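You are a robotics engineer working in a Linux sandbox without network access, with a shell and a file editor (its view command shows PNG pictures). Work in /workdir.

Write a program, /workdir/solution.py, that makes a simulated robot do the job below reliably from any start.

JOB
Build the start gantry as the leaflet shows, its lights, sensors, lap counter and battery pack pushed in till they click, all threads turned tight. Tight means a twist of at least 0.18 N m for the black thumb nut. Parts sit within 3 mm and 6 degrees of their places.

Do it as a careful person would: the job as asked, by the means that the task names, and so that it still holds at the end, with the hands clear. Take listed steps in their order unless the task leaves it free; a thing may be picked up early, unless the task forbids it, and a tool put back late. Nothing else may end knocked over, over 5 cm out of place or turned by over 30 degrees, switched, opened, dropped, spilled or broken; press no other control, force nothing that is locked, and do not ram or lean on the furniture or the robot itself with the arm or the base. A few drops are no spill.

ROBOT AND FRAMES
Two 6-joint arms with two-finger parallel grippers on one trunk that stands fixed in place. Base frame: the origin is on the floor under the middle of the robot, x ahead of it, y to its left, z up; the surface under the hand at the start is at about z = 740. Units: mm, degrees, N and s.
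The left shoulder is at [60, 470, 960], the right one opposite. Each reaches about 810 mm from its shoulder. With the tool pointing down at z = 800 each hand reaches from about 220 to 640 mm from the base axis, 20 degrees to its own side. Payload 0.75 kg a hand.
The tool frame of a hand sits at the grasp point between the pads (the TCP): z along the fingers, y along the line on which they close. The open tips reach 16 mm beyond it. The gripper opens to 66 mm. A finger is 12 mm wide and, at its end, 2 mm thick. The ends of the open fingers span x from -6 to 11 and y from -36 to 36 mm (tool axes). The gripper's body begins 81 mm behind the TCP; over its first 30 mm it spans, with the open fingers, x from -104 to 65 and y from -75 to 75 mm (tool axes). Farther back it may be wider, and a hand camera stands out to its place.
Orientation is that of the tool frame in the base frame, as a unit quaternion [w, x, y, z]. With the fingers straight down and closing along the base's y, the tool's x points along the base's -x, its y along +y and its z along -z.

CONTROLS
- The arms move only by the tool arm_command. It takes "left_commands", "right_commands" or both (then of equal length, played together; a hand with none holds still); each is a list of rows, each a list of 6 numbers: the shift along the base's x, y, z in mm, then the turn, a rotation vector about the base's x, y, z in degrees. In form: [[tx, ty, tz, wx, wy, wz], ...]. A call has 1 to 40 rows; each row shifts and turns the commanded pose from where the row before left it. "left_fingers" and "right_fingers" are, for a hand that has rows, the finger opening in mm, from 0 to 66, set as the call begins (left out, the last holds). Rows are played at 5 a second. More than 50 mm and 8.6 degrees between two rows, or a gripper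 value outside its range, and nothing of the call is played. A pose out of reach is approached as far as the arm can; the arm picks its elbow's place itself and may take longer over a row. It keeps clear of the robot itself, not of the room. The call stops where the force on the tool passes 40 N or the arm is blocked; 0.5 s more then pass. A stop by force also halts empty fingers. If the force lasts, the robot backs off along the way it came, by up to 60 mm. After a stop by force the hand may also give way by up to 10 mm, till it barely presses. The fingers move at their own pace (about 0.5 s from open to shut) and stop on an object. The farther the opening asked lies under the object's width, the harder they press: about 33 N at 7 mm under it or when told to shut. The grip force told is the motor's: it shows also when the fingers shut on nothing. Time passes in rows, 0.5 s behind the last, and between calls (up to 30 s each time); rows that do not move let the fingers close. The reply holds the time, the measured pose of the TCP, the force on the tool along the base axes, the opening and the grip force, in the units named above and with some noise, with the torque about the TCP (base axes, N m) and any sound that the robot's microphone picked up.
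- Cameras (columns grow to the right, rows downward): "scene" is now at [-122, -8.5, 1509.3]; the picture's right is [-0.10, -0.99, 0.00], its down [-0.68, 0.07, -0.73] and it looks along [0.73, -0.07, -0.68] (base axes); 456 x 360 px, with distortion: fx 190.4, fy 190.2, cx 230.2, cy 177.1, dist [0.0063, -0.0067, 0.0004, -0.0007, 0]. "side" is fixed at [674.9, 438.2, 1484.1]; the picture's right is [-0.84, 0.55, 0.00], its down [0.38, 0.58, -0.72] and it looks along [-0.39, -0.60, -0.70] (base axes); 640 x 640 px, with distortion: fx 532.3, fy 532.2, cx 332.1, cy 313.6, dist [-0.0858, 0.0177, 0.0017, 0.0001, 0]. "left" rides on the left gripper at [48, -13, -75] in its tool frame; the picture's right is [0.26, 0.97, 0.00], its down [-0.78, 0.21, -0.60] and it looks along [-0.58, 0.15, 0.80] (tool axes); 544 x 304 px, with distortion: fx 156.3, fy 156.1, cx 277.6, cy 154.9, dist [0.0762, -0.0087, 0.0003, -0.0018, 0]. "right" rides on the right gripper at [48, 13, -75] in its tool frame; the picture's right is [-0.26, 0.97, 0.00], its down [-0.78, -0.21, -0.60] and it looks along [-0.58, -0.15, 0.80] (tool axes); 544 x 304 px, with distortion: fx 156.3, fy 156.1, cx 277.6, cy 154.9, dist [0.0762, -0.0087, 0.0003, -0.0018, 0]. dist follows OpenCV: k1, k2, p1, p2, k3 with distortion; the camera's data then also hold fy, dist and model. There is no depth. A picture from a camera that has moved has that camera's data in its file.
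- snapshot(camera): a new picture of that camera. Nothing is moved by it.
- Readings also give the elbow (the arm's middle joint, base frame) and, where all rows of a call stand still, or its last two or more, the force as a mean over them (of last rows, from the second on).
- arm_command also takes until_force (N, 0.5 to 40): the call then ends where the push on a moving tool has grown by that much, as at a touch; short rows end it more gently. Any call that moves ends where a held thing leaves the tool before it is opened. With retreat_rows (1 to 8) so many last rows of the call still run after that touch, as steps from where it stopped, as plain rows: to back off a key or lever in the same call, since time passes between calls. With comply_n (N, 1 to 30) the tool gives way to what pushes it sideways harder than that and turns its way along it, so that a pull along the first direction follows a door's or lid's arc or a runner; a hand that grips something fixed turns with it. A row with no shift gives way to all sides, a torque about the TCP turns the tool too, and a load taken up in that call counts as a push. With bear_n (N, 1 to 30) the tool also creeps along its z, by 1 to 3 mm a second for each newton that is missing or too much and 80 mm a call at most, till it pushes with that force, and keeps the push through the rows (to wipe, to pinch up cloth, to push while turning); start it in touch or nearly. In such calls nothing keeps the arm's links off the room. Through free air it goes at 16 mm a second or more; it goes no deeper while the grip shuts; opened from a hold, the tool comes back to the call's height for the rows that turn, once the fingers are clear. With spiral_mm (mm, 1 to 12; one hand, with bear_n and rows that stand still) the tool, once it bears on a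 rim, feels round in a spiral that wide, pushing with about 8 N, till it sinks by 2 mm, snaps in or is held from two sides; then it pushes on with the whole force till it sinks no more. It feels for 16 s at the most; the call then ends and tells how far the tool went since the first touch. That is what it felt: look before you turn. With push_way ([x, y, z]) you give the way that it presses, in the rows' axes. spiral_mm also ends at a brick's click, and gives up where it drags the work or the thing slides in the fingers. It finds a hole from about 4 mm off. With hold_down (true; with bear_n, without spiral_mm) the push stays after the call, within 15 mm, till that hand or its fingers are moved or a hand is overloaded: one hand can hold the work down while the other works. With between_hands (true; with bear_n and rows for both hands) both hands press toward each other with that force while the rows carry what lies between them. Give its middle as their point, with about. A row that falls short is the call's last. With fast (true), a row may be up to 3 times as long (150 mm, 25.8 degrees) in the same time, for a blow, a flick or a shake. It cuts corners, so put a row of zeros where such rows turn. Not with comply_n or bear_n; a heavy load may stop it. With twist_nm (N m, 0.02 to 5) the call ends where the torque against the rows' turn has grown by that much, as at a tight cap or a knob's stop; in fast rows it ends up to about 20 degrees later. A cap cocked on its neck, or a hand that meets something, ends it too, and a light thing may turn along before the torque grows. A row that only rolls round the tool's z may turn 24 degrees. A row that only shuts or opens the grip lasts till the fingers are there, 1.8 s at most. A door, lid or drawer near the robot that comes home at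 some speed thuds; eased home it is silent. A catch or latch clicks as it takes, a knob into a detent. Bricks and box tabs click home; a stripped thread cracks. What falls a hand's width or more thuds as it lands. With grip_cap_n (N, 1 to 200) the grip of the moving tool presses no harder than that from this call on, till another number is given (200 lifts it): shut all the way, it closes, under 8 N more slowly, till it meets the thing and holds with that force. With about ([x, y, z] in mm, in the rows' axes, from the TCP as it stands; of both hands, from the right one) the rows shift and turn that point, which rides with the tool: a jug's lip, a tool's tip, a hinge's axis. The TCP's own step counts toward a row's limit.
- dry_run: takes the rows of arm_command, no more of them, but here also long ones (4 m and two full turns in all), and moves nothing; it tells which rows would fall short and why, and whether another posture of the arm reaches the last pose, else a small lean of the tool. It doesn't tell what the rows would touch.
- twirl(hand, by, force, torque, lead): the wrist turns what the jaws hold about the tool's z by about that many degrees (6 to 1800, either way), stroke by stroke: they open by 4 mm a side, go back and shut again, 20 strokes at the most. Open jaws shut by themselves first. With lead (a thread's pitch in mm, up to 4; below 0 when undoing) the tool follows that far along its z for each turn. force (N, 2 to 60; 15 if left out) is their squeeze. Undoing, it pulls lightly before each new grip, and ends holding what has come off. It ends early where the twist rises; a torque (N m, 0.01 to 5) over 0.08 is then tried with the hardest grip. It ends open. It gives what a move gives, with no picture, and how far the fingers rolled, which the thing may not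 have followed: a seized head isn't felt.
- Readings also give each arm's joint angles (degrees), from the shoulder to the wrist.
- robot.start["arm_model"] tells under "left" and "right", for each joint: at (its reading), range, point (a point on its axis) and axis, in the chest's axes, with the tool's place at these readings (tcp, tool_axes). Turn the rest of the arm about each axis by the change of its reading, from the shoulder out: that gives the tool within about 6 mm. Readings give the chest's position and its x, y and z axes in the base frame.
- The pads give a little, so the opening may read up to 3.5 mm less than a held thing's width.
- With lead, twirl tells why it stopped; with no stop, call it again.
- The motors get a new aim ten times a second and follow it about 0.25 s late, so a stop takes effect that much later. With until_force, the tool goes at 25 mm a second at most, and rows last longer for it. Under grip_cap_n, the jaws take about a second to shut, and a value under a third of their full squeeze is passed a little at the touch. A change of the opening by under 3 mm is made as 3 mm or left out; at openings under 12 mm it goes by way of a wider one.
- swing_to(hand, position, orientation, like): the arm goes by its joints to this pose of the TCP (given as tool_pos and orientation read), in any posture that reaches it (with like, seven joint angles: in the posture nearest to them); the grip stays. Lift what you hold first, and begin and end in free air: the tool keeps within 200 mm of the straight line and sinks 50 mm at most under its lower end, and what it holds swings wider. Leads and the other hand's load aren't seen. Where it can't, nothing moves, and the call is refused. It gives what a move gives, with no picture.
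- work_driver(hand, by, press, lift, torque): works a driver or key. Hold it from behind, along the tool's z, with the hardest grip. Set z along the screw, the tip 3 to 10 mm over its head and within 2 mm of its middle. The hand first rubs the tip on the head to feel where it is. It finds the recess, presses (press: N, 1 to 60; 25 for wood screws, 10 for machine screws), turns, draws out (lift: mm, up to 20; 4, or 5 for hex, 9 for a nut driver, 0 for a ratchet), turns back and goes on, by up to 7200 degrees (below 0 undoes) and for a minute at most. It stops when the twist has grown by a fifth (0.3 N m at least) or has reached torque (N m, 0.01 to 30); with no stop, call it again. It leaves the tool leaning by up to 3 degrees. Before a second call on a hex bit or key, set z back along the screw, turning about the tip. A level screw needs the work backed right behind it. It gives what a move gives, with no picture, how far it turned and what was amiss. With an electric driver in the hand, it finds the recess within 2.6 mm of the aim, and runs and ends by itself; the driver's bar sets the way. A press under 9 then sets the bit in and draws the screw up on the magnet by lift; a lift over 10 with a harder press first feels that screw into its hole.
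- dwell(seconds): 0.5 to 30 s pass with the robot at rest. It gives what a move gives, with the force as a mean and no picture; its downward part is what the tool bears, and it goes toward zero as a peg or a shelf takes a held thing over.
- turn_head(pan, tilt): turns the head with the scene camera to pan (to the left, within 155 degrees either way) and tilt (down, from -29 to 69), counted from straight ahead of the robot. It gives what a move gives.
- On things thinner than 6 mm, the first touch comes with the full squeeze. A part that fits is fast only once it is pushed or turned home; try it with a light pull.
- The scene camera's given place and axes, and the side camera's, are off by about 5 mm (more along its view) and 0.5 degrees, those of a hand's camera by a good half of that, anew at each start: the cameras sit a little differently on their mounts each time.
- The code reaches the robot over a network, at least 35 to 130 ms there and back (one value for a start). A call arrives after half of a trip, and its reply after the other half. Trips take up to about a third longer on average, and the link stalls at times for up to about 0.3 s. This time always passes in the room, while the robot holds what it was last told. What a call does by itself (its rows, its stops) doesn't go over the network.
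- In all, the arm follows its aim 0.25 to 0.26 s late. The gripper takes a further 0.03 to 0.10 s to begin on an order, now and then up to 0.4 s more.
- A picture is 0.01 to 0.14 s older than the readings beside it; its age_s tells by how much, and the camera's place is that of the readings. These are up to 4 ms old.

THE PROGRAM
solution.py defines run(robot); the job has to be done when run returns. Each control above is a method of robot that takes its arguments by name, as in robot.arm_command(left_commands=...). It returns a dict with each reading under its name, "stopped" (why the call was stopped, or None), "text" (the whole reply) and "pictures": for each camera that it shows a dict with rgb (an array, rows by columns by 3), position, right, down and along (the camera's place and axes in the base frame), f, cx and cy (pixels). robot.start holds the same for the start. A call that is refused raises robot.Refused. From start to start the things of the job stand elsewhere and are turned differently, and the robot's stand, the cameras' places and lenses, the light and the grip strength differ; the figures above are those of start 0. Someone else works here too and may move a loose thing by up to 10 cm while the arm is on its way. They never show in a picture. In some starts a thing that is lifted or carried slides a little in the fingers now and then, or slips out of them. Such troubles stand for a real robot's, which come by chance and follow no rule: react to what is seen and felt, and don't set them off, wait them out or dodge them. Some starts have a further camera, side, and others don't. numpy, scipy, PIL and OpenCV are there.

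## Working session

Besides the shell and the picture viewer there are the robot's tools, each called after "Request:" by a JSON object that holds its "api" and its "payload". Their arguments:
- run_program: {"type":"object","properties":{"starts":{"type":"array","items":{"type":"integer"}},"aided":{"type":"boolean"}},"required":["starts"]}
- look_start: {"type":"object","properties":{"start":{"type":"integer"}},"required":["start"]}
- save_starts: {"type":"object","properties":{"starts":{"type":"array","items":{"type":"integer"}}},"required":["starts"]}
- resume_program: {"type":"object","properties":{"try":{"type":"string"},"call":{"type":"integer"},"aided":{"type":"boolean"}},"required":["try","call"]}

Start 0 reads:
t: 0.0
left_tool_pos: [352.2, 6.2, 989.3]
left_orientation: [-0.005, 0.003, 1.0, 0.008]
left_force: [-1.4, 1.8, -0.7]
left_moment: [-0.03, -0.02, -0.03]
left_grip_width: 65.9
left_grip_force: 0.1
left_joint angles: [57.8, 46.9, 0.0, 30.1, 0.0, 104.1, 57.5]
left_elbow: [198.1, 250.1, 1122.0]
right_tool_pos: [410.4, -379.4, 1015.7]
right_orientation: [-0.006, -0.001, 1.0, -0.001]
right_force: [-0.1, -0.7, -0.3]
right_moment: [-0.02, 0.06, -0.03]
right_grip_width: 65.9
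right_grip_force: 0.1
right_joint angles: [14.5, 1.5, 0.0, 96.7, 0.1, 82.6, 14.3]
right_elbow: [125.1, -453.0, 1258.1]
chest position: [0.1, 0.0, 959.9]
chest axes: [[1.0, 0.0, 0.0], [0.0, 1.0, 0.0], [0.0, 0.0, 1.0]]
head pan, tilt: [-5.7, 43.1]
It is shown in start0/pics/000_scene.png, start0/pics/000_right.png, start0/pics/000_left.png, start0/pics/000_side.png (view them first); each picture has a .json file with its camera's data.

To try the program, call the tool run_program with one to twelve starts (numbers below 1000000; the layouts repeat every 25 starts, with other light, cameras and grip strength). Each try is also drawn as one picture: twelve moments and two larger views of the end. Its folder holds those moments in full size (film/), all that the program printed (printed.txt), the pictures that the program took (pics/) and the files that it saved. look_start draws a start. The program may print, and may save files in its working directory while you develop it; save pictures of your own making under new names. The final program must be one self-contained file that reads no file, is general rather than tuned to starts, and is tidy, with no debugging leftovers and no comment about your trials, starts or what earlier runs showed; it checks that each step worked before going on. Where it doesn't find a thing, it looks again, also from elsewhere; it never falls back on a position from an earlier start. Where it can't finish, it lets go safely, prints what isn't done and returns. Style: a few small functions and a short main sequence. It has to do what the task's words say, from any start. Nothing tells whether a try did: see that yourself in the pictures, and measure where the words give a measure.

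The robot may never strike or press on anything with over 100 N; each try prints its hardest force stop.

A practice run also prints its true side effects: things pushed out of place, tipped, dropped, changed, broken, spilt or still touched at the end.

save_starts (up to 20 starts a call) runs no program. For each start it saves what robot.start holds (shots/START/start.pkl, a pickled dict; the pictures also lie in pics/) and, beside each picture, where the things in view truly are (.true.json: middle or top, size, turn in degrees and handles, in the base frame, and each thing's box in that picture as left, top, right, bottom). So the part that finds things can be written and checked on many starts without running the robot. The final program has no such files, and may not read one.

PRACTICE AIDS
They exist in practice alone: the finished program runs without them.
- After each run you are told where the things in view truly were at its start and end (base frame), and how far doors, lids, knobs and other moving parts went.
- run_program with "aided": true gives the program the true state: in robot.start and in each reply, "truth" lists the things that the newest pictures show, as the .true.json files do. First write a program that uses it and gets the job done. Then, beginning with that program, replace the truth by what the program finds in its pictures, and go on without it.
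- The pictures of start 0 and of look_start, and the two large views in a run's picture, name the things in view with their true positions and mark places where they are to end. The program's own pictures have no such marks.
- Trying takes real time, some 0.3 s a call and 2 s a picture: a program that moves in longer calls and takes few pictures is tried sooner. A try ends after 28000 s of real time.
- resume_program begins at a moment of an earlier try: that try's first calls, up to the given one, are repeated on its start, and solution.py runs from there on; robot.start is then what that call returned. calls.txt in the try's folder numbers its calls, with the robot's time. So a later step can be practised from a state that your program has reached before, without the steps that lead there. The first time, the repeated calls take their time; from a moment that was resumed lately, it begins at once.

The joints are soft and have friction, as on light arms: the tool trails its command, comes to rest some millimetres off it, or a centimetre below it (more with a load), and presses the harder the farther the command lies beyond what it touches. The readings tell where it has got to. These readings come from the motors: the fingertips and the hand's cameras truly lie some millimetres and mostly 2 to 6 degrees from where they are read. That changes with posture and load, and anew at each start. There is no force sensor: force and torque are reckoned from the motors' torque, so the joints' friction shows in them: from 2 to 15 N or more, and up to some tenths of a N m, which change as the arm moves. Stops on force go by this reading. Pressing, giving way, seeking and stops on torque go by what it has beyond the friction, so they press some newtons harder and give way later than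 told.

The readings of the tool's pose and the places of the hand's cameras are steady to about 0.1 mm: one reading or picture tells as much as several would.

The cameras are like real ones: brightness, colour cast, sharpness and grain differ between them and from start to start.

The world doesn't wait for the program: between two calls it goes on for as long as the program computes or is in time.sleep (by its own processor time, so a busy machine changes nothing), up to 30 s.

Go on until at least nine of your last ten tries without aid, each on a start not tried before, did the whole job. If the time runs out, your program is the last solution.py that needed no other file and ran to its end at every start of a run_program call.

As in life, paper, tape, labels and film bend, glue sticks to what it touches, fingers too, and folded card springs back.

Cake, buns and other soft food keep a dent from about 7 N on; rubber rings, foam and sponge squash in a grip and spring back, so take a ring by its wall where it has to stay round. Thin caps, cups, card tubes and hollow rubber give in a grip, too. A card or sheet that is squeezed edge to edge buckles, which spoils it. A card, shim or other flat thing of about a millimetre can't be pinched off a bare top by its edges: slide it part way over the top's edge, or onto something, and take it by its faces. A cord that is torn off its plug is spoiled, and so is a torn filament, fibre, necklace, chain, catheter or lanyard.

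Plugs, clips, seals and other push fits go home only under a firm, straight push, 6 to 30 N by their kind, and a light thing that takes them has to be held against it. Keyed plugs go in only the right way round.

```bash
cd /workdir; ls -laR . | head -100; nproc; free -g; python3 -V
```

```text
.:
total 16
drwxr-xr-x  4 agent agent 4096 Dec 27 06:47 .
drwxr-xr-x 22 root  root  4096 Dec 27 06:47 ..
drwxr-xr-x  2 agent agent 4096 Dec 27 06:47 pics
drwxr-xr-x  3 agent agent 4096 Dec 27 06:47 start0

./pics:
total 8
drwxr-xr-x 2 agent agent 4096 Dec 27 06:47 .
drwxr-xr-x 4 agent agent 4096 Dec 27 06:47 ..

./start0:
total 12
drwxr-xr-x 3 agent agent 4096 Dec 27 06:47 .
drwxr-xr-x 4 agent agent 4096 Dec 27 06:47 ..
drwxr-xr-x 2 agent agent 4096 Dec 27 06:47 pics

./start0/pics:
total 1328
drwxr-xr-x 2 agent agent   4096 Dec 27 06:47 .
drwxr-xr-x 3 agent agent   4096 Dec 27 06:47 ..
-rw-r--r-- 1 agent agent    273 Jan  1  1970 000_left.json
-rw-r--r-- 1 agent agent 238061 Jan  1  1970 000_left.png
-rw-r--r-- 1 agent agent    278 Jan  1  1970 000_right.json
-rw-r--r-- 1 agent agent 265535 Jan  1  1970 000_right.png
-rw-r--r-- 1 agent agent    271 Jan  1  1970 000_scene.json
-rw-r--r-- 1 agent agent 216522 Jan  1  1970 000_scene.png
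-rw-r--r-- 1 agent agent    272 Jan  1  1970 000_side.json
-rw-r--r-- 1 agent agent 607302 Jan  1  1970 000_side.png
2
               total        used        free      shared  buff/cache   available
Mem:               3           0           3           0           0           3
Swap:              0           0           0
Python 3.13.15
```

View /workdir/start0/pics/000_scene.png

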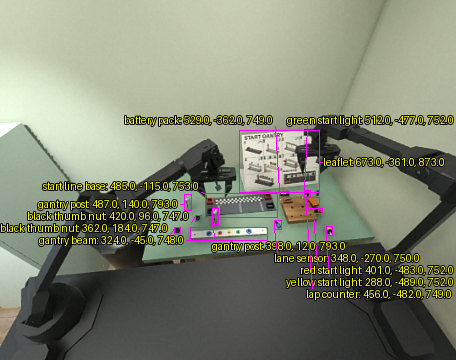

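View /workdir/start0/pics/000_side.png

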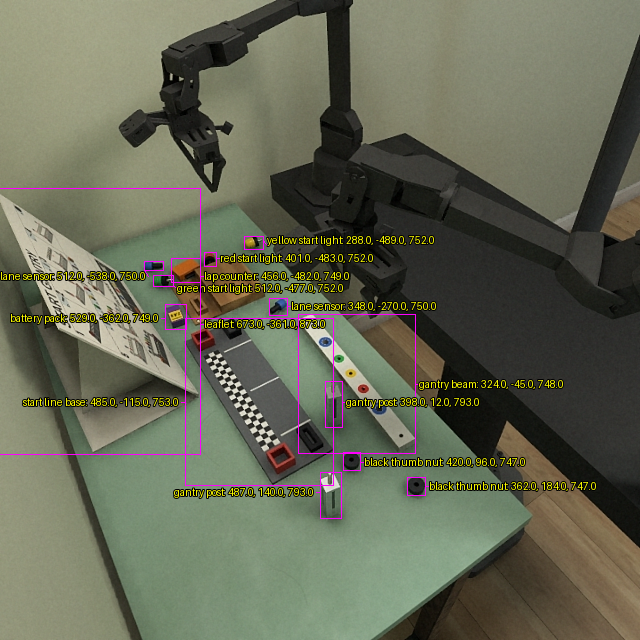

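View /workdir/start0/pics/000_left.png

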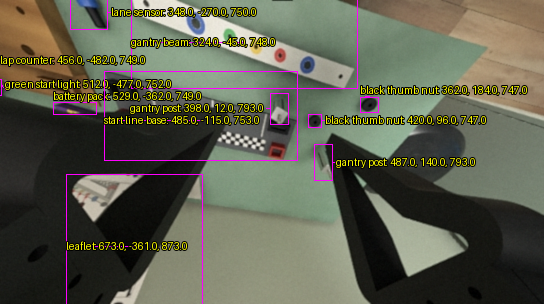

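View /workdir/start0/pics/000_right.png

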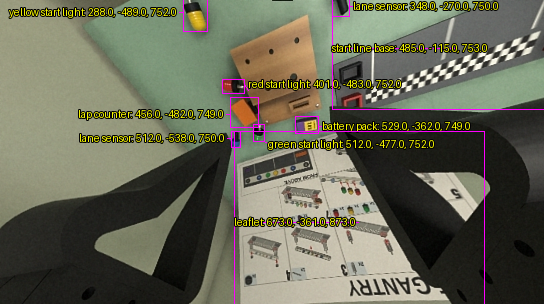

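Request:
{"api": "save_starts", "payload": {"starts": [0,1,2,3,4,5,6,7,8,9,10,11,12,13,14,15,16,17,18,19]}}

```text
shots/0: start.pkl, pics/000_scene.true.json, pics/000_right.true.json, pics/000_left.true.json, pics/000_side.true.json
shots/1: start.pkl, pics/000_scene.true.json, pics/000_right.true.json, pics/000_left.true.json, pics/000_side.true.json
shots/2: start.pkl, pics/000_scene.true.json, pics/000_right.true.json, pics/000_left.true.json, pics/000_side.true.json
shots/3: start.pkl, pics/000_scene.true.json, pics/000_right.true.json, pics/000_left.true.json, pics/000_side.true.json
shots/4: start.pkl, pics/000_scene.true.json, pics/000_right.true.json, pics/000_left.true.json, pics/000_side.true.json
shots/5: start.pkl, pics/000_scene.true.json, pics/000_right.true.json, pics/000_left.true.json, pics/000_side.true.json
shots/6: start.pkl, pics/000_scene.true.json, pics/000_right.true.json, pics/000_left.true.json, pics/000_side.true.json
shots/7: start.pkl, pics/000_scene.true.json, pics/000_right.true.json, pics/000_left.true.json, pics/000_side.true.json
shots/8: start.pkl, pics/000_scene.true.json, pics/000_right.true.json, pics/000_left.true.json, pics/000_side.true.json
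shots/9: start.pkl, pics/000_scene.true.json, pics/000_right.true.json, pics/000_left.true.json, pics/000_side.true.json
shots/10: start.pkl, pics/000_scene.true.json, pics/000_right.true.json, pics/000_left.true.json, pics/000_side.true.json
shots/11: start.pkl, pics/000_scene.true.json, pics/000_right.true.json, pics/000_left.true.json, pics/000_side.true.json
shots/12: start.pkl, pics/000_scene.true.json, pics/000_right.true.json, pics/000_left.true.json, pics/000_side.true.json
shots/13: start.pkl, pics/000_scene.true.json, pics/000_right.true.json, pics/000_left.true.json, pics/000_side.true.json
shots/14: start.pkl, pics/000_scene.true.json, pics/000_right.true.json, pics/000_left.true.json, pics/000_side.true.json
shots/15: start.pkl, pics/000_scene.true.json, pics/000_right.true.json, pics/000_left.true.json, pics/000_side.true.json
shots/16: start.pkl, pics/000_scene.true.json, pics/000_right.true.json, pics/000_left.true.json, pics/000_side.true.json
shots/17: start.pkl, pics/000_scene.true.json, pics/000_right.true.json, pics/000_left.true.json, pics/000_side.true.json
shots/18: start.pkl, pics/000_scene.true.json, pics/000_right.true.json, pics/000_left.true.json, pics/000_side.true.json
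shots/19: start.pkl, pics/000_scene.true.json, pics/000_right.true.json, pics/000_left.true.json, pics/000_side.true.json
```

```bash
cd /workdir; cat start0/pics/*.json; ls -R shots | head -40; pip list 2>/dev/null
```

```text
{"position": [303.8, -7.1, 1063.9], "right": [-0.2502, 0.968, 0.0179], "down": [0.7821, 0.1911, 0.5932], "along": [0.5708, 0.1624, -0.8049], "f": 156.3, "cx": 277.6, "cy": 154.9, "fy": 156.1, "dist": [0.0762, -0.0087, 0.0003, -0.0018, 0], "model": "radial", "age_s": 0.046}{"position": [362.0, -365.6, 1091.5], "right": [0.2551, 0.9669, -0.0054], "down": [0.7828, -0.2033, 0.5881], "along": [0.5676, -0.1542, -0.8088], "f": 156.3, "cx": 277.6, "cy": 154.9, "fy": 156.1, "dist": [0.0762, -0.0087, 0.0003, -0.0018, 0], "model": "radial", "age_s": 0.052}{"position": [-122.0, -8.5, 1509.3], "right": [-0.0997, -0.995, 0.0], "down": [-0.68, 0.0681, -0.73], "along": [0.7264, -0.0728, -0.6834], "f": 190.4, "cx": 230.2, "cy": 177.1, "fy": 190.2, "dist": [0.0063, -0.0067, 0.0004, -0.0007, 0], "model": "radial", "age_s": 0.038}{"position": [674.9, 438.2, 1484.1], "right": [-0.836, 0.5487, 0.0], "down": [0.3833, 0.584, -0.7155], "along": [-0.3926, -0.5982, -0.6986], "f": 532.3, "cx": 332.1, "cy": 313.6, "fy": 532.2, "dist": [-0.0858, 0.0177, 0.0017, 0.0001, 0], "model": "radial", "age_s": 0.117}shots:
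0
1
10
11
12
13
14
15
16
17
18
19
2
3
4
5
6
7
8
9

shots/0:
pics
start.pkl

shots/0/pics:
000_left.json
000_left.png
000_left.true.json
000_right.json
000_right.png
000_right.true.json
000_scene.json
000_scene.png
000_scene.true.json
000_side.json
000_side.png
000_side.true.json
```

Request:
{"api": "save_starts", "payload": {"starts": [20,21,22,23,24]}}

```text
shots/20: start.pkl, pics/000_scene.true.json, pics/000_right.true.json, pics/000_left.true.json, pics/000_side.true.json
shots/21: start.pkl, pics/000_scene.true.json, pics/000_right.true.json, pics/000_left.true.json, pics/000_side.true.json
shots/22: start.pkl, pics/000_scene.true.json, pics/000_right.true.json, pics/000_left.true.json, pics/000_side.true.json
shots/23: start.pkl, pics/000_scene.true.json, pics/000_right.true.json, pics/000_left.true.json, pics/000_side.true.json
shots/24: start.pkl, pics/000_scene.true.json, pics/000_right.true.json, pics/000_left.true.json, pics/000_side.true.json
```

```bash
cd /workdir; mkdir -p v; python3 -c "
import json,glob,os
for s in range(25):
    T={}
    cams=[]
    for f in sorted(glob.glob(f'shots/{s}/pics/*.true.json')):
        cams.append(os.path.basename(f)[4:-10])
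        for t in json.load(open(f))['things']:
            T[(t['name'],tuple(t['centre']))]=t
    print('--',s,cams)
    for k,t in sorted(T.items()):
        print('  ',t['name'].ljust(20),t['centre'],t['size'],t['yaw'],t['tilt'],t['foot_top_z'],{a:b for a,b in t.items() if a not in ('name','centre','size','yaw','tilt','foot_top_z','box')} or '')
" > v/truth.txt; head -130 v/truth.txt; which gcc g++ cc; python3 -c "help('modules')" 2>/dev/null | head -120
```

```text
-- 0 ['left', 'right', 'scene', 'side']
   battery pack         [529.0, -362.0, 749.0] [26.0, 18.0, 48.0] 173.0 90 [740.0, 757.0] 
   black thumb nut      [362.0, 184.0, 747.0] [26.0, 26.0, 15.0] 1.0 0 [740.0, 755.0] 
   black thumb nut      [420.0, 96.0, 747.0] [26.0, 26.0, 15.0] -172.0 0 [740.0, 755.0] 
   gantry beam          [324.0, -45.0, 748.0] [332.0, 32.0, 16.0] -92.0 0 [740.0, 756.0] 
   gantry post          [398.0, 12.0, 793.0] [22.0, 22.0, 106.0] -108.0 0 [740.0, 846.0] 
   gantry post          [487.0, 140.0, 793.0] [22.0, 22.0, 106.0] -100.0 0 [740.0, 846.0] 
   green start light    [512.0, -477.0, 752.0] [24.0, 24.0, 44.0] -106.0 94 [736.0, 767.0] 
   lane sensor          [348.0, -270.0, 750.0] [20.0, 20.0, 38.0] 15.0 90 [740.0, 760.0] 
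   lane sensor          [512.0, -538.0, 750.0] [20.0, 20.0, 38.0] 150.0 90 [740.0, 760.0] 
   lap counter          [456.0, -482.0, 749.0] [54.0, 18.0, 46.0] 10.0 90 [740.0, 758.0] 
   leaflet              [673.0, -361.0, 873.0] [420.0, 193.0, 265.0] -87.0 0 [740.0, 1005.0] 
   red start light      [401.0, -483.0, 752.0] [24.0, 24.0, 44.0] -39.0 94 [736.0, 767.0] 
   start line base      [485.0, -115.0, 753.0] [350.0, 110.0, 26.0] -90.0 0 [740.0, 766.0] 
   yellow start light   [288.0, -489.0, 752.0] [24.0, 24.0, 44.0] -80.0 94 [736.0, 767.0] 
-- 1 ['left', 'right', 'scene', 'side']
   battery pack         [269.0, -246.0, 749.0] [26.0, 18.0, 48.0] -24.0 90 [740.0, 757.0] 
   black thumb nut      [268.0, 300.0, 747.0] [26.0, 26.0, 15.0] 126.0 0 [740.0, 755.0] 
   black thumb nut      [395.0, 322.0, 747.0] [26.0, 26.0, 15.0] 41.0 0 [740.0, 755.0] 
   gantry beam          [262.0, -22.0, 748.0] [332.0, 32.0, 16.0] -85.0 0 [740.0, 756.0] 
   gantry post          [401.0, 189.0, 793.0] [22.0, 22.0, 106.0] -120.0 0 [740.0, 846.0] 
   gantry post          [451.0, 248.0, 793.0] [22.0, 22.0, 106.0] -108.0 0 [740.0, 846.0] 
   green start light    [267.0, -325.0, 752.0] [24.0, 24.0, 44.0] 122.0 94 [736.0, 767.0] 
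   lane sensor          [254.0, -434.0, 750.0] [20.0, 20.0, 38.0] 68.0 90 [740.0, 760.0] 
   lane sensor          [378.0, -431.0, 750.0] [20.0, 20.0, 38.0] -69.0 90 [740.0, 760.0] 
   lap counter          [428.0, -314.0, 769.0] [54.0, 18.0, 46.0] -90.0 0 [746.0, 792.0] 
   leaflet              [626.0, -285.0, 873.0] [420.0, 193.0, 265.0] -90.0 0 [740.0, 1005.0] 
   red start light      [429.0, -453.0, 752.0] [24.0, 24.0, 44.0] 144.0 94 [736.0, 767.0] 
   start line base      [435.0, -65.0, 753.0] [350.0, 110.0, 26.0] -90.0 0 [740.0, 766.0] 
   yellow start light   [487.0, -337.0, 752.0] [24.0, 24.0, 44.0] 139.0 94 [736.0, 767.0] 
-- 2 ['left', 'right', 'scene', 'side']
   battery pack         [250.0, -243.0, 749.0] [26.0, 18.0, 48.0] -90.0 90 [740.0, 757.0] 
   black thumb nut      [289.0, 262.0, 747.0] [26.0, 26.0, 15.0] 54.0 0 [740.0, 755.0] 
   black thumb nut      [533.0, 174.0, 747.0] [26.0, 26.0, 15.0] 93.0 0 [740.0, 755.0] 
   gantry beam          [329.0, -67.0, 748.0] [332.0, 32.0, 16.0] -89.0 0 [740.0, 756.0] 
   gantry post          [353.0, 245.0, 793.0] [22.0, 22.0, 106.0] -63.0 0 [740.0, 846.0] 
   gantry post          [398.0, 145.0, 793.0] [22.0, 22.0, 106.0] -77.0 0 [740.0, 846.0] 
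   green start light    [406.0, -468.0, 752.0] [24.0, 24.0, 44.0] -19.0 94 [736.0, 767.0] 
   lane sensor          [273.0, -334.0, 750.0] [20.0, 20.0, 38.0] 171.0 90 [740.0, 760.0] 
   lane sensor          [473.0, -452.0, 750.0] [20.0, 20.0, 38.0] 115.0 90 [740.0, 760.0] 
   lap counter          [283.0, -441.0, 763.0] [54.0, 18.0, 46.0] 94.0 0 [740.0, 786.0] 
   leaflet              [633.0, -178.0, 873.0] [420.0, 193.0, 265.0] -91.0 0 [740.0, 1005.0] 
   red start light      [235.0, -198.0, 752.0] [24.0, 24.0, 44.0] 162.0 94 [736.0, 767.0] 
   start line base      [435.0, -65.0, 753.0] [350.0, 110.0, 26.0] -90.0 0 [740.0, 766.0] 
   yellow start light   [356.0, -477.0, 752.0] [24.0, 24.0, 44.0] 158.0 94 [736.0, 767.0] 
-- 3 ['left', 'right', 'scene', 'side']
   battery pack         [360.0, -100.0, 749.0] [26.0, 18.0, 48.0] -80.0 90 [740.0, 757.0] 
   black thumb nut      [373.0, 210.0, 747.0] [26.0, 26.0, 15.0] 112.0 0 [740.0, 755.0] 
   black thumb nut      [375.0, 317.0, 747.0] [26.0, 26.0, 15.0] 83.0 0 [740.0, 755.0] 
   gantry beam          [422.0, 3.0, 748.0] [332.0, 32.0, 16.0] -84.0 0 [740.0, 756.0] 
   gantry post          [486.0, 279.0, 793.0] [22.0, 22.0, 106.0] -79.0 0 [740.0, 846.0] 
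   gantry post          [576.0, 206.0, 793.0] [22.0, 22.0, 106.0] -109.0 0 [740.0, 846.0] 
   green start light    [338.0, -228.0, 752.0] [24.0, 24.0, 44.0] -155.0 94 [736.0, 767.0] 
   lane sensor          [333.0, -360.0, 750.0] [20.0, 20.0, 38.0] 103.0 90 [740.0, 760.0] 
   lane sensor          [504.0, -330.0, 763.0] [20.0, 20.0, 38.0] -113.0 0 [744.0, 782.0] 
   lap counter          [596.0, -309.0, 749.0] [54.0, 18.0, 46.0] 98.0 90 [740.0, 758.0] 
   leaflet              [734.0, -277.0, 873.0] [420.0, 193.0, 265.0] -88.0 0 [740.0, 1005.0] 
   red start light      [439.0, -452.0, 752.0] [24.0, 24.0, 44.0] -20.0 94 [736.0, 767.0] 
   start line base      [535.0, -65.0, 753.0] [350.0, 110.0, 26.0] -90.0 0 [740.0, 766.0] 
   yellow start light   [361.0, -453.0, 752.0] [24.0, 24.0, 44.0] -31.0 94 [736.0, 767.0] 
-- 4 ['left', 'right', 'scene', 'side']
   battery pack         [294.0, -466.0, 749.0] [26.0, 18.0, 48.0] -89.0 90 [740.0, 757.0] 
   black thumb nut      [300.0, 253.0, 747.0] [26.0, 26.0, 15.0] 134.0 0 [740.0, 755.0] 
   black thumb nut      [528.0, 293.0, 747.0] [26.0, 26.0, 15.0] -153.0 0 [740.0, 755.0] 
   gantry beam          [260.0, -31.0, 748.0] [332.0, 32.0, 16.0] -94.0 0 [740.0, 756.0] 
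   gantry post          [486.0, 139.0, 793.0] [22.0, 22.0, 106.0] -89.0 0 [740.0, 846.0] 
   gantry post          [540.0, 220.0, 793.0] [22.0, 22.0, 106.0] -67.0 0 [740.0, 846.0] 
   green start light    [427.0, -305.0, 766.0] [24.0, 24.0, 44.0] 27.0 6 [743.0, 789.0] 
   lane sensor          [325.0, -61.0, 750.0] [20.0, 20.0, 38.0] 147.0 90 [740.0, 760.0] 
   lane sensor          [418.0, -504.0, 750.0] [20.0, 20.0, 38.0] -74.0 90 [740.0, 760.0] 
   lap counter          [244.0, -326.0, 749.0] [54.0, 18.0, 46.0] 57.0 90 [740.0, 758.0] 
   leaflet              [604.0, -294.0, 873.0] [420.0, 193.0, 265.0] -89.0 0 [740.0, 1005.0] 
   red start light      [263.0, -508.0, 752.0] [24.0, 24.0, 44.0] -170.0 94 [736.0, 767.0] 
   start line base      [435.0, -65.0, 753.0] [350.0, 110.0, 26.0] -90.0 0 [740.0, 766.0] 
   yellow start light   [456.0, -438.0, 752.0] [24.0, 24.0, 44.0] -43.0 94 [736.0, 767.0] 
-- 5 ['left', 'right', 'scene', 'side']
   battery pack         [369.0, -492.0, 749.0] [26.0, 18.0, 48.0] 81.0 90 [740.0, 757.0] 
   black thumb nut      [415.0, 163.0, 747.0] [26.0, 26.0, 15.0] 131.0 0 [740.0, 755.0] 
   black thumb nut      [525.0, 134.0, 747.0] [26.0, 26.0, 15.0] -130.0 0 [740.0, 755.0] 
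   gantry beam          [312.0, -76.0, 748.0] [332.0, 32.0, 16.0] -100.0 0 [740.0, 756.0] 
   gantry post          [315.0, 157.0, 793.0] [22.0, 22.0, 106.0] -130.0 0 [740.0, 846.0] 
   gantry post          [354.0, 230.0, 793.0] [22.0, 22.0, 106.0] -75.0 0 [740.0, 846.0] 
   green start light    [273.0, -341.0, 752.0] [24.0, 24.0, 44.0] 160.0 94 [736.0, 767.0] 
   lane sensor          [235.0, -300.0, 750.0] [20.0, 20.0, 38.0] -163.0 90 [740.0, 760.0] 
   lane sensor          [344.0, -439.0, 749.0] [20.0, 20.0, 38.0] -123.0 79 [736.0, 763.0] 
   lap counter          [428.0, -314.0, 769.0] [54.0, 18.0, 46.0] -90.0 0 [746.0, 792.0] 
   leaflet              [627.0, -289.0, 873.0] [420.0, 193.0, 265.0] -88.0 0 [740.0, 1005.0] 
   red start light      [401.0, -430.0, 752.0] [24.0, 24.0, 44.0] -73.0 94 [736.0, 767.0] 
   start line base      [435.0, -65.0, 753.0] [350.0, 110.0, 26.0] -90.0 0 [740.0, 766.0] 
   yellow start light   [446.0, -443.0, 752.0] [24.0, 24.0, 44.0] -118.0 94 [736.0, 767.0] 
-- 6 ['left', 'right', 'scene', 'side']
   battery pack         [241.0, -435.0, 749.0] [26.0, 18.0, 48.0] 117.0 90 [740.0, 757.0] 
   black thumb nut      [335.0, 281.0, 747.0] [26.0, 26.0, 15.0] 11.0 0 [740.0, 755.0] 
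   black thumb nut      [373.0, 190.0, 747.0] [26.0, 26.0, 15.0] -92.0 0 [740.0, 755.0] 
   gantry beam          [321.0, -87.0, 748.0] [332.0, 32.0, 16.0] -98.0 0 [740.0, 756.0] 
   gantry post          [421.0, 258.0, 793.0] [22.0, 22.0, 106.0] -80.0 0 [740.0, 846.0] 
   gantry post          [540.0, 123.0, 793.0] [22.0, 22.0, 106.0] -57.0 0 [740.0, 846.0] 
   green start light    [470.0, -274.0, 752.0] [24.0, 24.0, 44.0] 60.0 94 [736.0, 767.0] 
   lane sensor          [237.0, -120.0, 750.0] [20.0, 20.0, 38.0] 61.0 90 [740.0, 760.0] 
   lane sensor          [269.0, -317.0, 750.0] [20.0, 20.0, 38.0] -46.0 90 [740.0, 760.0] 
   lap counter          [489.0, -375.0, 749.0] [54.0, 18.0, 46.0] -119.0 90 [740.0, 758.0] 
   leaflet              [634.0, -246.0, 873.0] [420.0, 193.0, 265.0] -91.0 0 [740.0, 1005.0] 
   red start light      [276.0, -470.0, 752.0] [24.0, 24.0, 44.0] 44.0 94 [736.0, 767.0] 
   start line base      [435.0, -65.0, 753.0] [350.0, 110.0, 26.0] -90.0 0 [740.0, 766.0] 
   yellow start light   [252.0, -230.0, 752.0] [24.0, 24.0, 44.0] 162.0 94 [736.0, 767.0] 
-- 7 ['left', 'right', 'scene', 'side']
   battery pack         [368.0, -487.0, 749.0] [26.0, 18.0, 48.0] -40.0 90 [740.0, 757.0] 
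   black thumb nut      [328.0, 148.0, 747.0] [26.0, 26.0, 15.0] 42.0 0 [740.0, 755.0] 
   black thumb nut      [341.0, 246.0, 747.0] [26.0, 26.0, 15.0] -122.0 0 [740.0, 755.0] 
   gantry beam          [228.0, 22.0, 748.0] [332.0, 32.0, 16.0] -96.0 0 [740.0, 756.0] 
   gantry post          [417.0, 285.0, 793.0] [22.0, 22.0, 106.0] -57.0 0 [740.0, 846.0] 
   gantry post          [497.0, 101.0, 793.0] [22.0, 22.0, 106.0] -96.0 0 [740.0, 846.0] 
   green start light    [328.0, -438.0, 752.0] [24.0, 24.0, 44.0] -117.0 94 [734.0, 770.0] 
   lane sensor          [267.0, -188.0, 750.0] [20.0, 20.0, 38.0] -21.0 90 [740.0, 760.0] 
   lane sensor          [443.0, -407.0, 750.0] [20.0, 20.0, 38.0] -129.0 90 [740.0, 760.0] 
   lap counter          [421.0, -287.0, 752.0] [54.0, 18.0, 46.0] 103.0 97 [740.0, 763.0] 
   leaflet              [582.0, -293.0, 873.0] [420.0, 193.0, 265.0] -89.0 0 [740.0, 1005.0] 
   start line base      [385.0, -65.0, 753.0] [350.0, 110.0, 26.0] -90.0 0 [740.0, 766.0] 
-- 8 ['left', 'right', 'scene', 'side']
   battery pack         [527.0, -268.0, 749.0] [26.0, 18.0, 48.0] 155.0 90 [740.0, 757.0] 
   black thumb nut      [361.0, 170.0, 747.0] [26.0, 26.0, 15.0] 143.0 0 [740.0, 755.0] 
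   black thumb nut      [541.0, 187.0, 747.0] [26.0, 26.0, 15.0] -43.0 0 [740.0, 755.0] 
   gantry beam          [309.0, -34.0, 748.0] [332.0, 32.0, 16.0] -86.0 0 [740.0, 756.0] 
   gantry post          [381.0, 64.0, 793.0] [22.0, 22.0, 106.0] -113.0 0 [740.0, 846.0] 
   gantry post          [447.0, 156.0, 793.0] [22.0, 22.0, 106.0] -99.0 0 [740.0, 846.0] 
   green start light    [298.0, -366.0, 752.0] [24.0, 24.0, 44.0] -164.0 94 [736.0, 767.0] 
   lane sensor          [300.0, -246.0, 750.0] [20.0, 20.0, 38.0] 156.0 90 [740.0, 760.0] 
   lane sensor          [415.0, -518.0, 750.0] [20.0, 20.0, 38.0] -11.0 90 [740.0, 760.0] 
   lap counter          [523.0, -390.0, 751.0] [54.0, 18.0, 46.0] -62.0 85 [739.0, 763.0] 
   leaflet              [674.0, -274.0, 873.0] [420.0, 193.0, 265.0] -92.0 0 [740.0, 1005.0] 

Please wait a moment while I gather a list of all available modules...

OpenGL              _stat               fcntl               readline
PIL                 _statistics         filecmp             reprlib
__future__          _string             fileinput           resource
__hello__           _strptime           fnmatch             rlcompleter
__phello__          _struct             fractions           robot_link
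_abc                _suggestions        fsspec              runpy
_aix_support        _symtable           ftplib              sched
_android_support    _sysconfig          functools           scipy
_apple_support      _sysconfigdata__linux_x86_64-linux-gnu gc                  secrets
_ast                _testbuffer         genericpath         select
_asyncio            _testcapi           getopt              selectors
_bisect             _testclinic         getpass             shelve
_blake2             _testclinic_limited gettext             shlex
_bz2                _testexternalinspection glfw                shutil
_codecs             _testimportmultiple glob                signal
_codecs_cn          _testinternalcapi   graphlib            site
_codecs_hk          _testlimitedcapi    grp                 smtplib
_codecs_iso2022     _testmultiphase     gzip                socket
_codecs_jp          _testsinglephase    hashlib             socketserver
_codecs_kr          _thread             heapq               sqlite3
_codecs_tw          _threading_local    hmac                sre_compile
_collections        _tokenize           html                sre_constants
_collections_abc    _tracemalloc        http                sre_parse
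_colorize           _typing             idlelib             ssl
_compat_pickle      _uuid               imaplib             stat
_compression        _warnings           importlib           statistics
_contextvars        _weakref            importlib_resources string
_csv                _weakrefset         inspect             stringprep
_ctypes             _xxtestfuzz         io                  struct
_ctypes_test        _zoneinfo           ipaddress           subprocess
_curses             abc                 itertools           symtable
_curses_panel       absl                json                sys
_datetime           antigravity         keyword             sysconfig
_dbm                argparse            linecache           syslog
_decimal            array               locale              tabnanny
_elementtree        ast                 logging             tarfile
_functools          asyncio             lzma                tempfile
_gdbm               atexit              mailbox             termios
_hashlib            base64              marshal             test
_heapq              bdb                 math                textwrap
_imp                binascii            mimetypes           this
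_interpchannels     bisect              mmap                threading
_interpqueues       builtins            modulefinder        time
_interpreters       bz2                 mujoco              timeit
_io                 cProfile            multiprocessing     tkinter
_ios_support        calendar            netrc               token
_json               cmath               ntpath              tokenize
_locale             cmd                 nturl2path          tomllib
_lsprof             code                numbers             trace
_lzma               codecs              numpy               traceback
_markupbase         codeop              opcode              tracemalloc
_md5                collections         operator            tty
_multibytecodec     colorsys            optparse            turtle
_multiprocessing    compileall          os                  turtledemo
_opcode             concurrent          pathlib             types
_opcode_metadata    configparser        pdb                 typing
_operator           contextlib          pickle              typing_extensions
_osx_support        contextvars         pickletools         unicodedata
_pickle             copy                pkgutil             unittest
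_posixshmem         copyreg             platform            urllib
_posixsubprocess    csv                 plistlib            uuid
_py_abc             ctypes              poplib              venv
_pydatetime         curses              posix               warnings
_pydecimal          cv2                 posixpath           wave
_pyio               dataclasses         pprint              weakref
_pylong             datetime            profile             webbrowser
_pyrepl             dbm                 pstats              wsgiref
_queue              decimal             pty                 xml
_random             difflib             pwd                 xmlrpc
_sha1               dis                 py_compile          xxlimited
_sha2               doctest             pyclbr              xxlimited_35
_sha3               email               pydoc               xxsubtype
_signal             encodings           pydoc_data          zipapp
_sitebuiltins       ensurepip           pyexpat             zipfile
_socket             enum                queue               zipimport
_sqlite3            errno               quopri              zipp
_sre                etils               random              zlib
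_ssl                faulthandler        re                  zoneinfo

Enter any module name to get more help.  Or, type "modules spam" to search
for modules whose name or summary contain the string "spam".
which: no gcc in (/usr/local/sbin:/usr/local/bin:/usr/sbin:/usr/bin:/sbin:/bin)
which: no g++ in (/usr/local/sbin:/usr/local/bin:/usr/sbin:/usr/bin:/sbin:/bin)
which: no cc in (/usr/local/sbin:/usr/local/bin:/usr/sbin:/usr/bin:/sbin:/bin)
```

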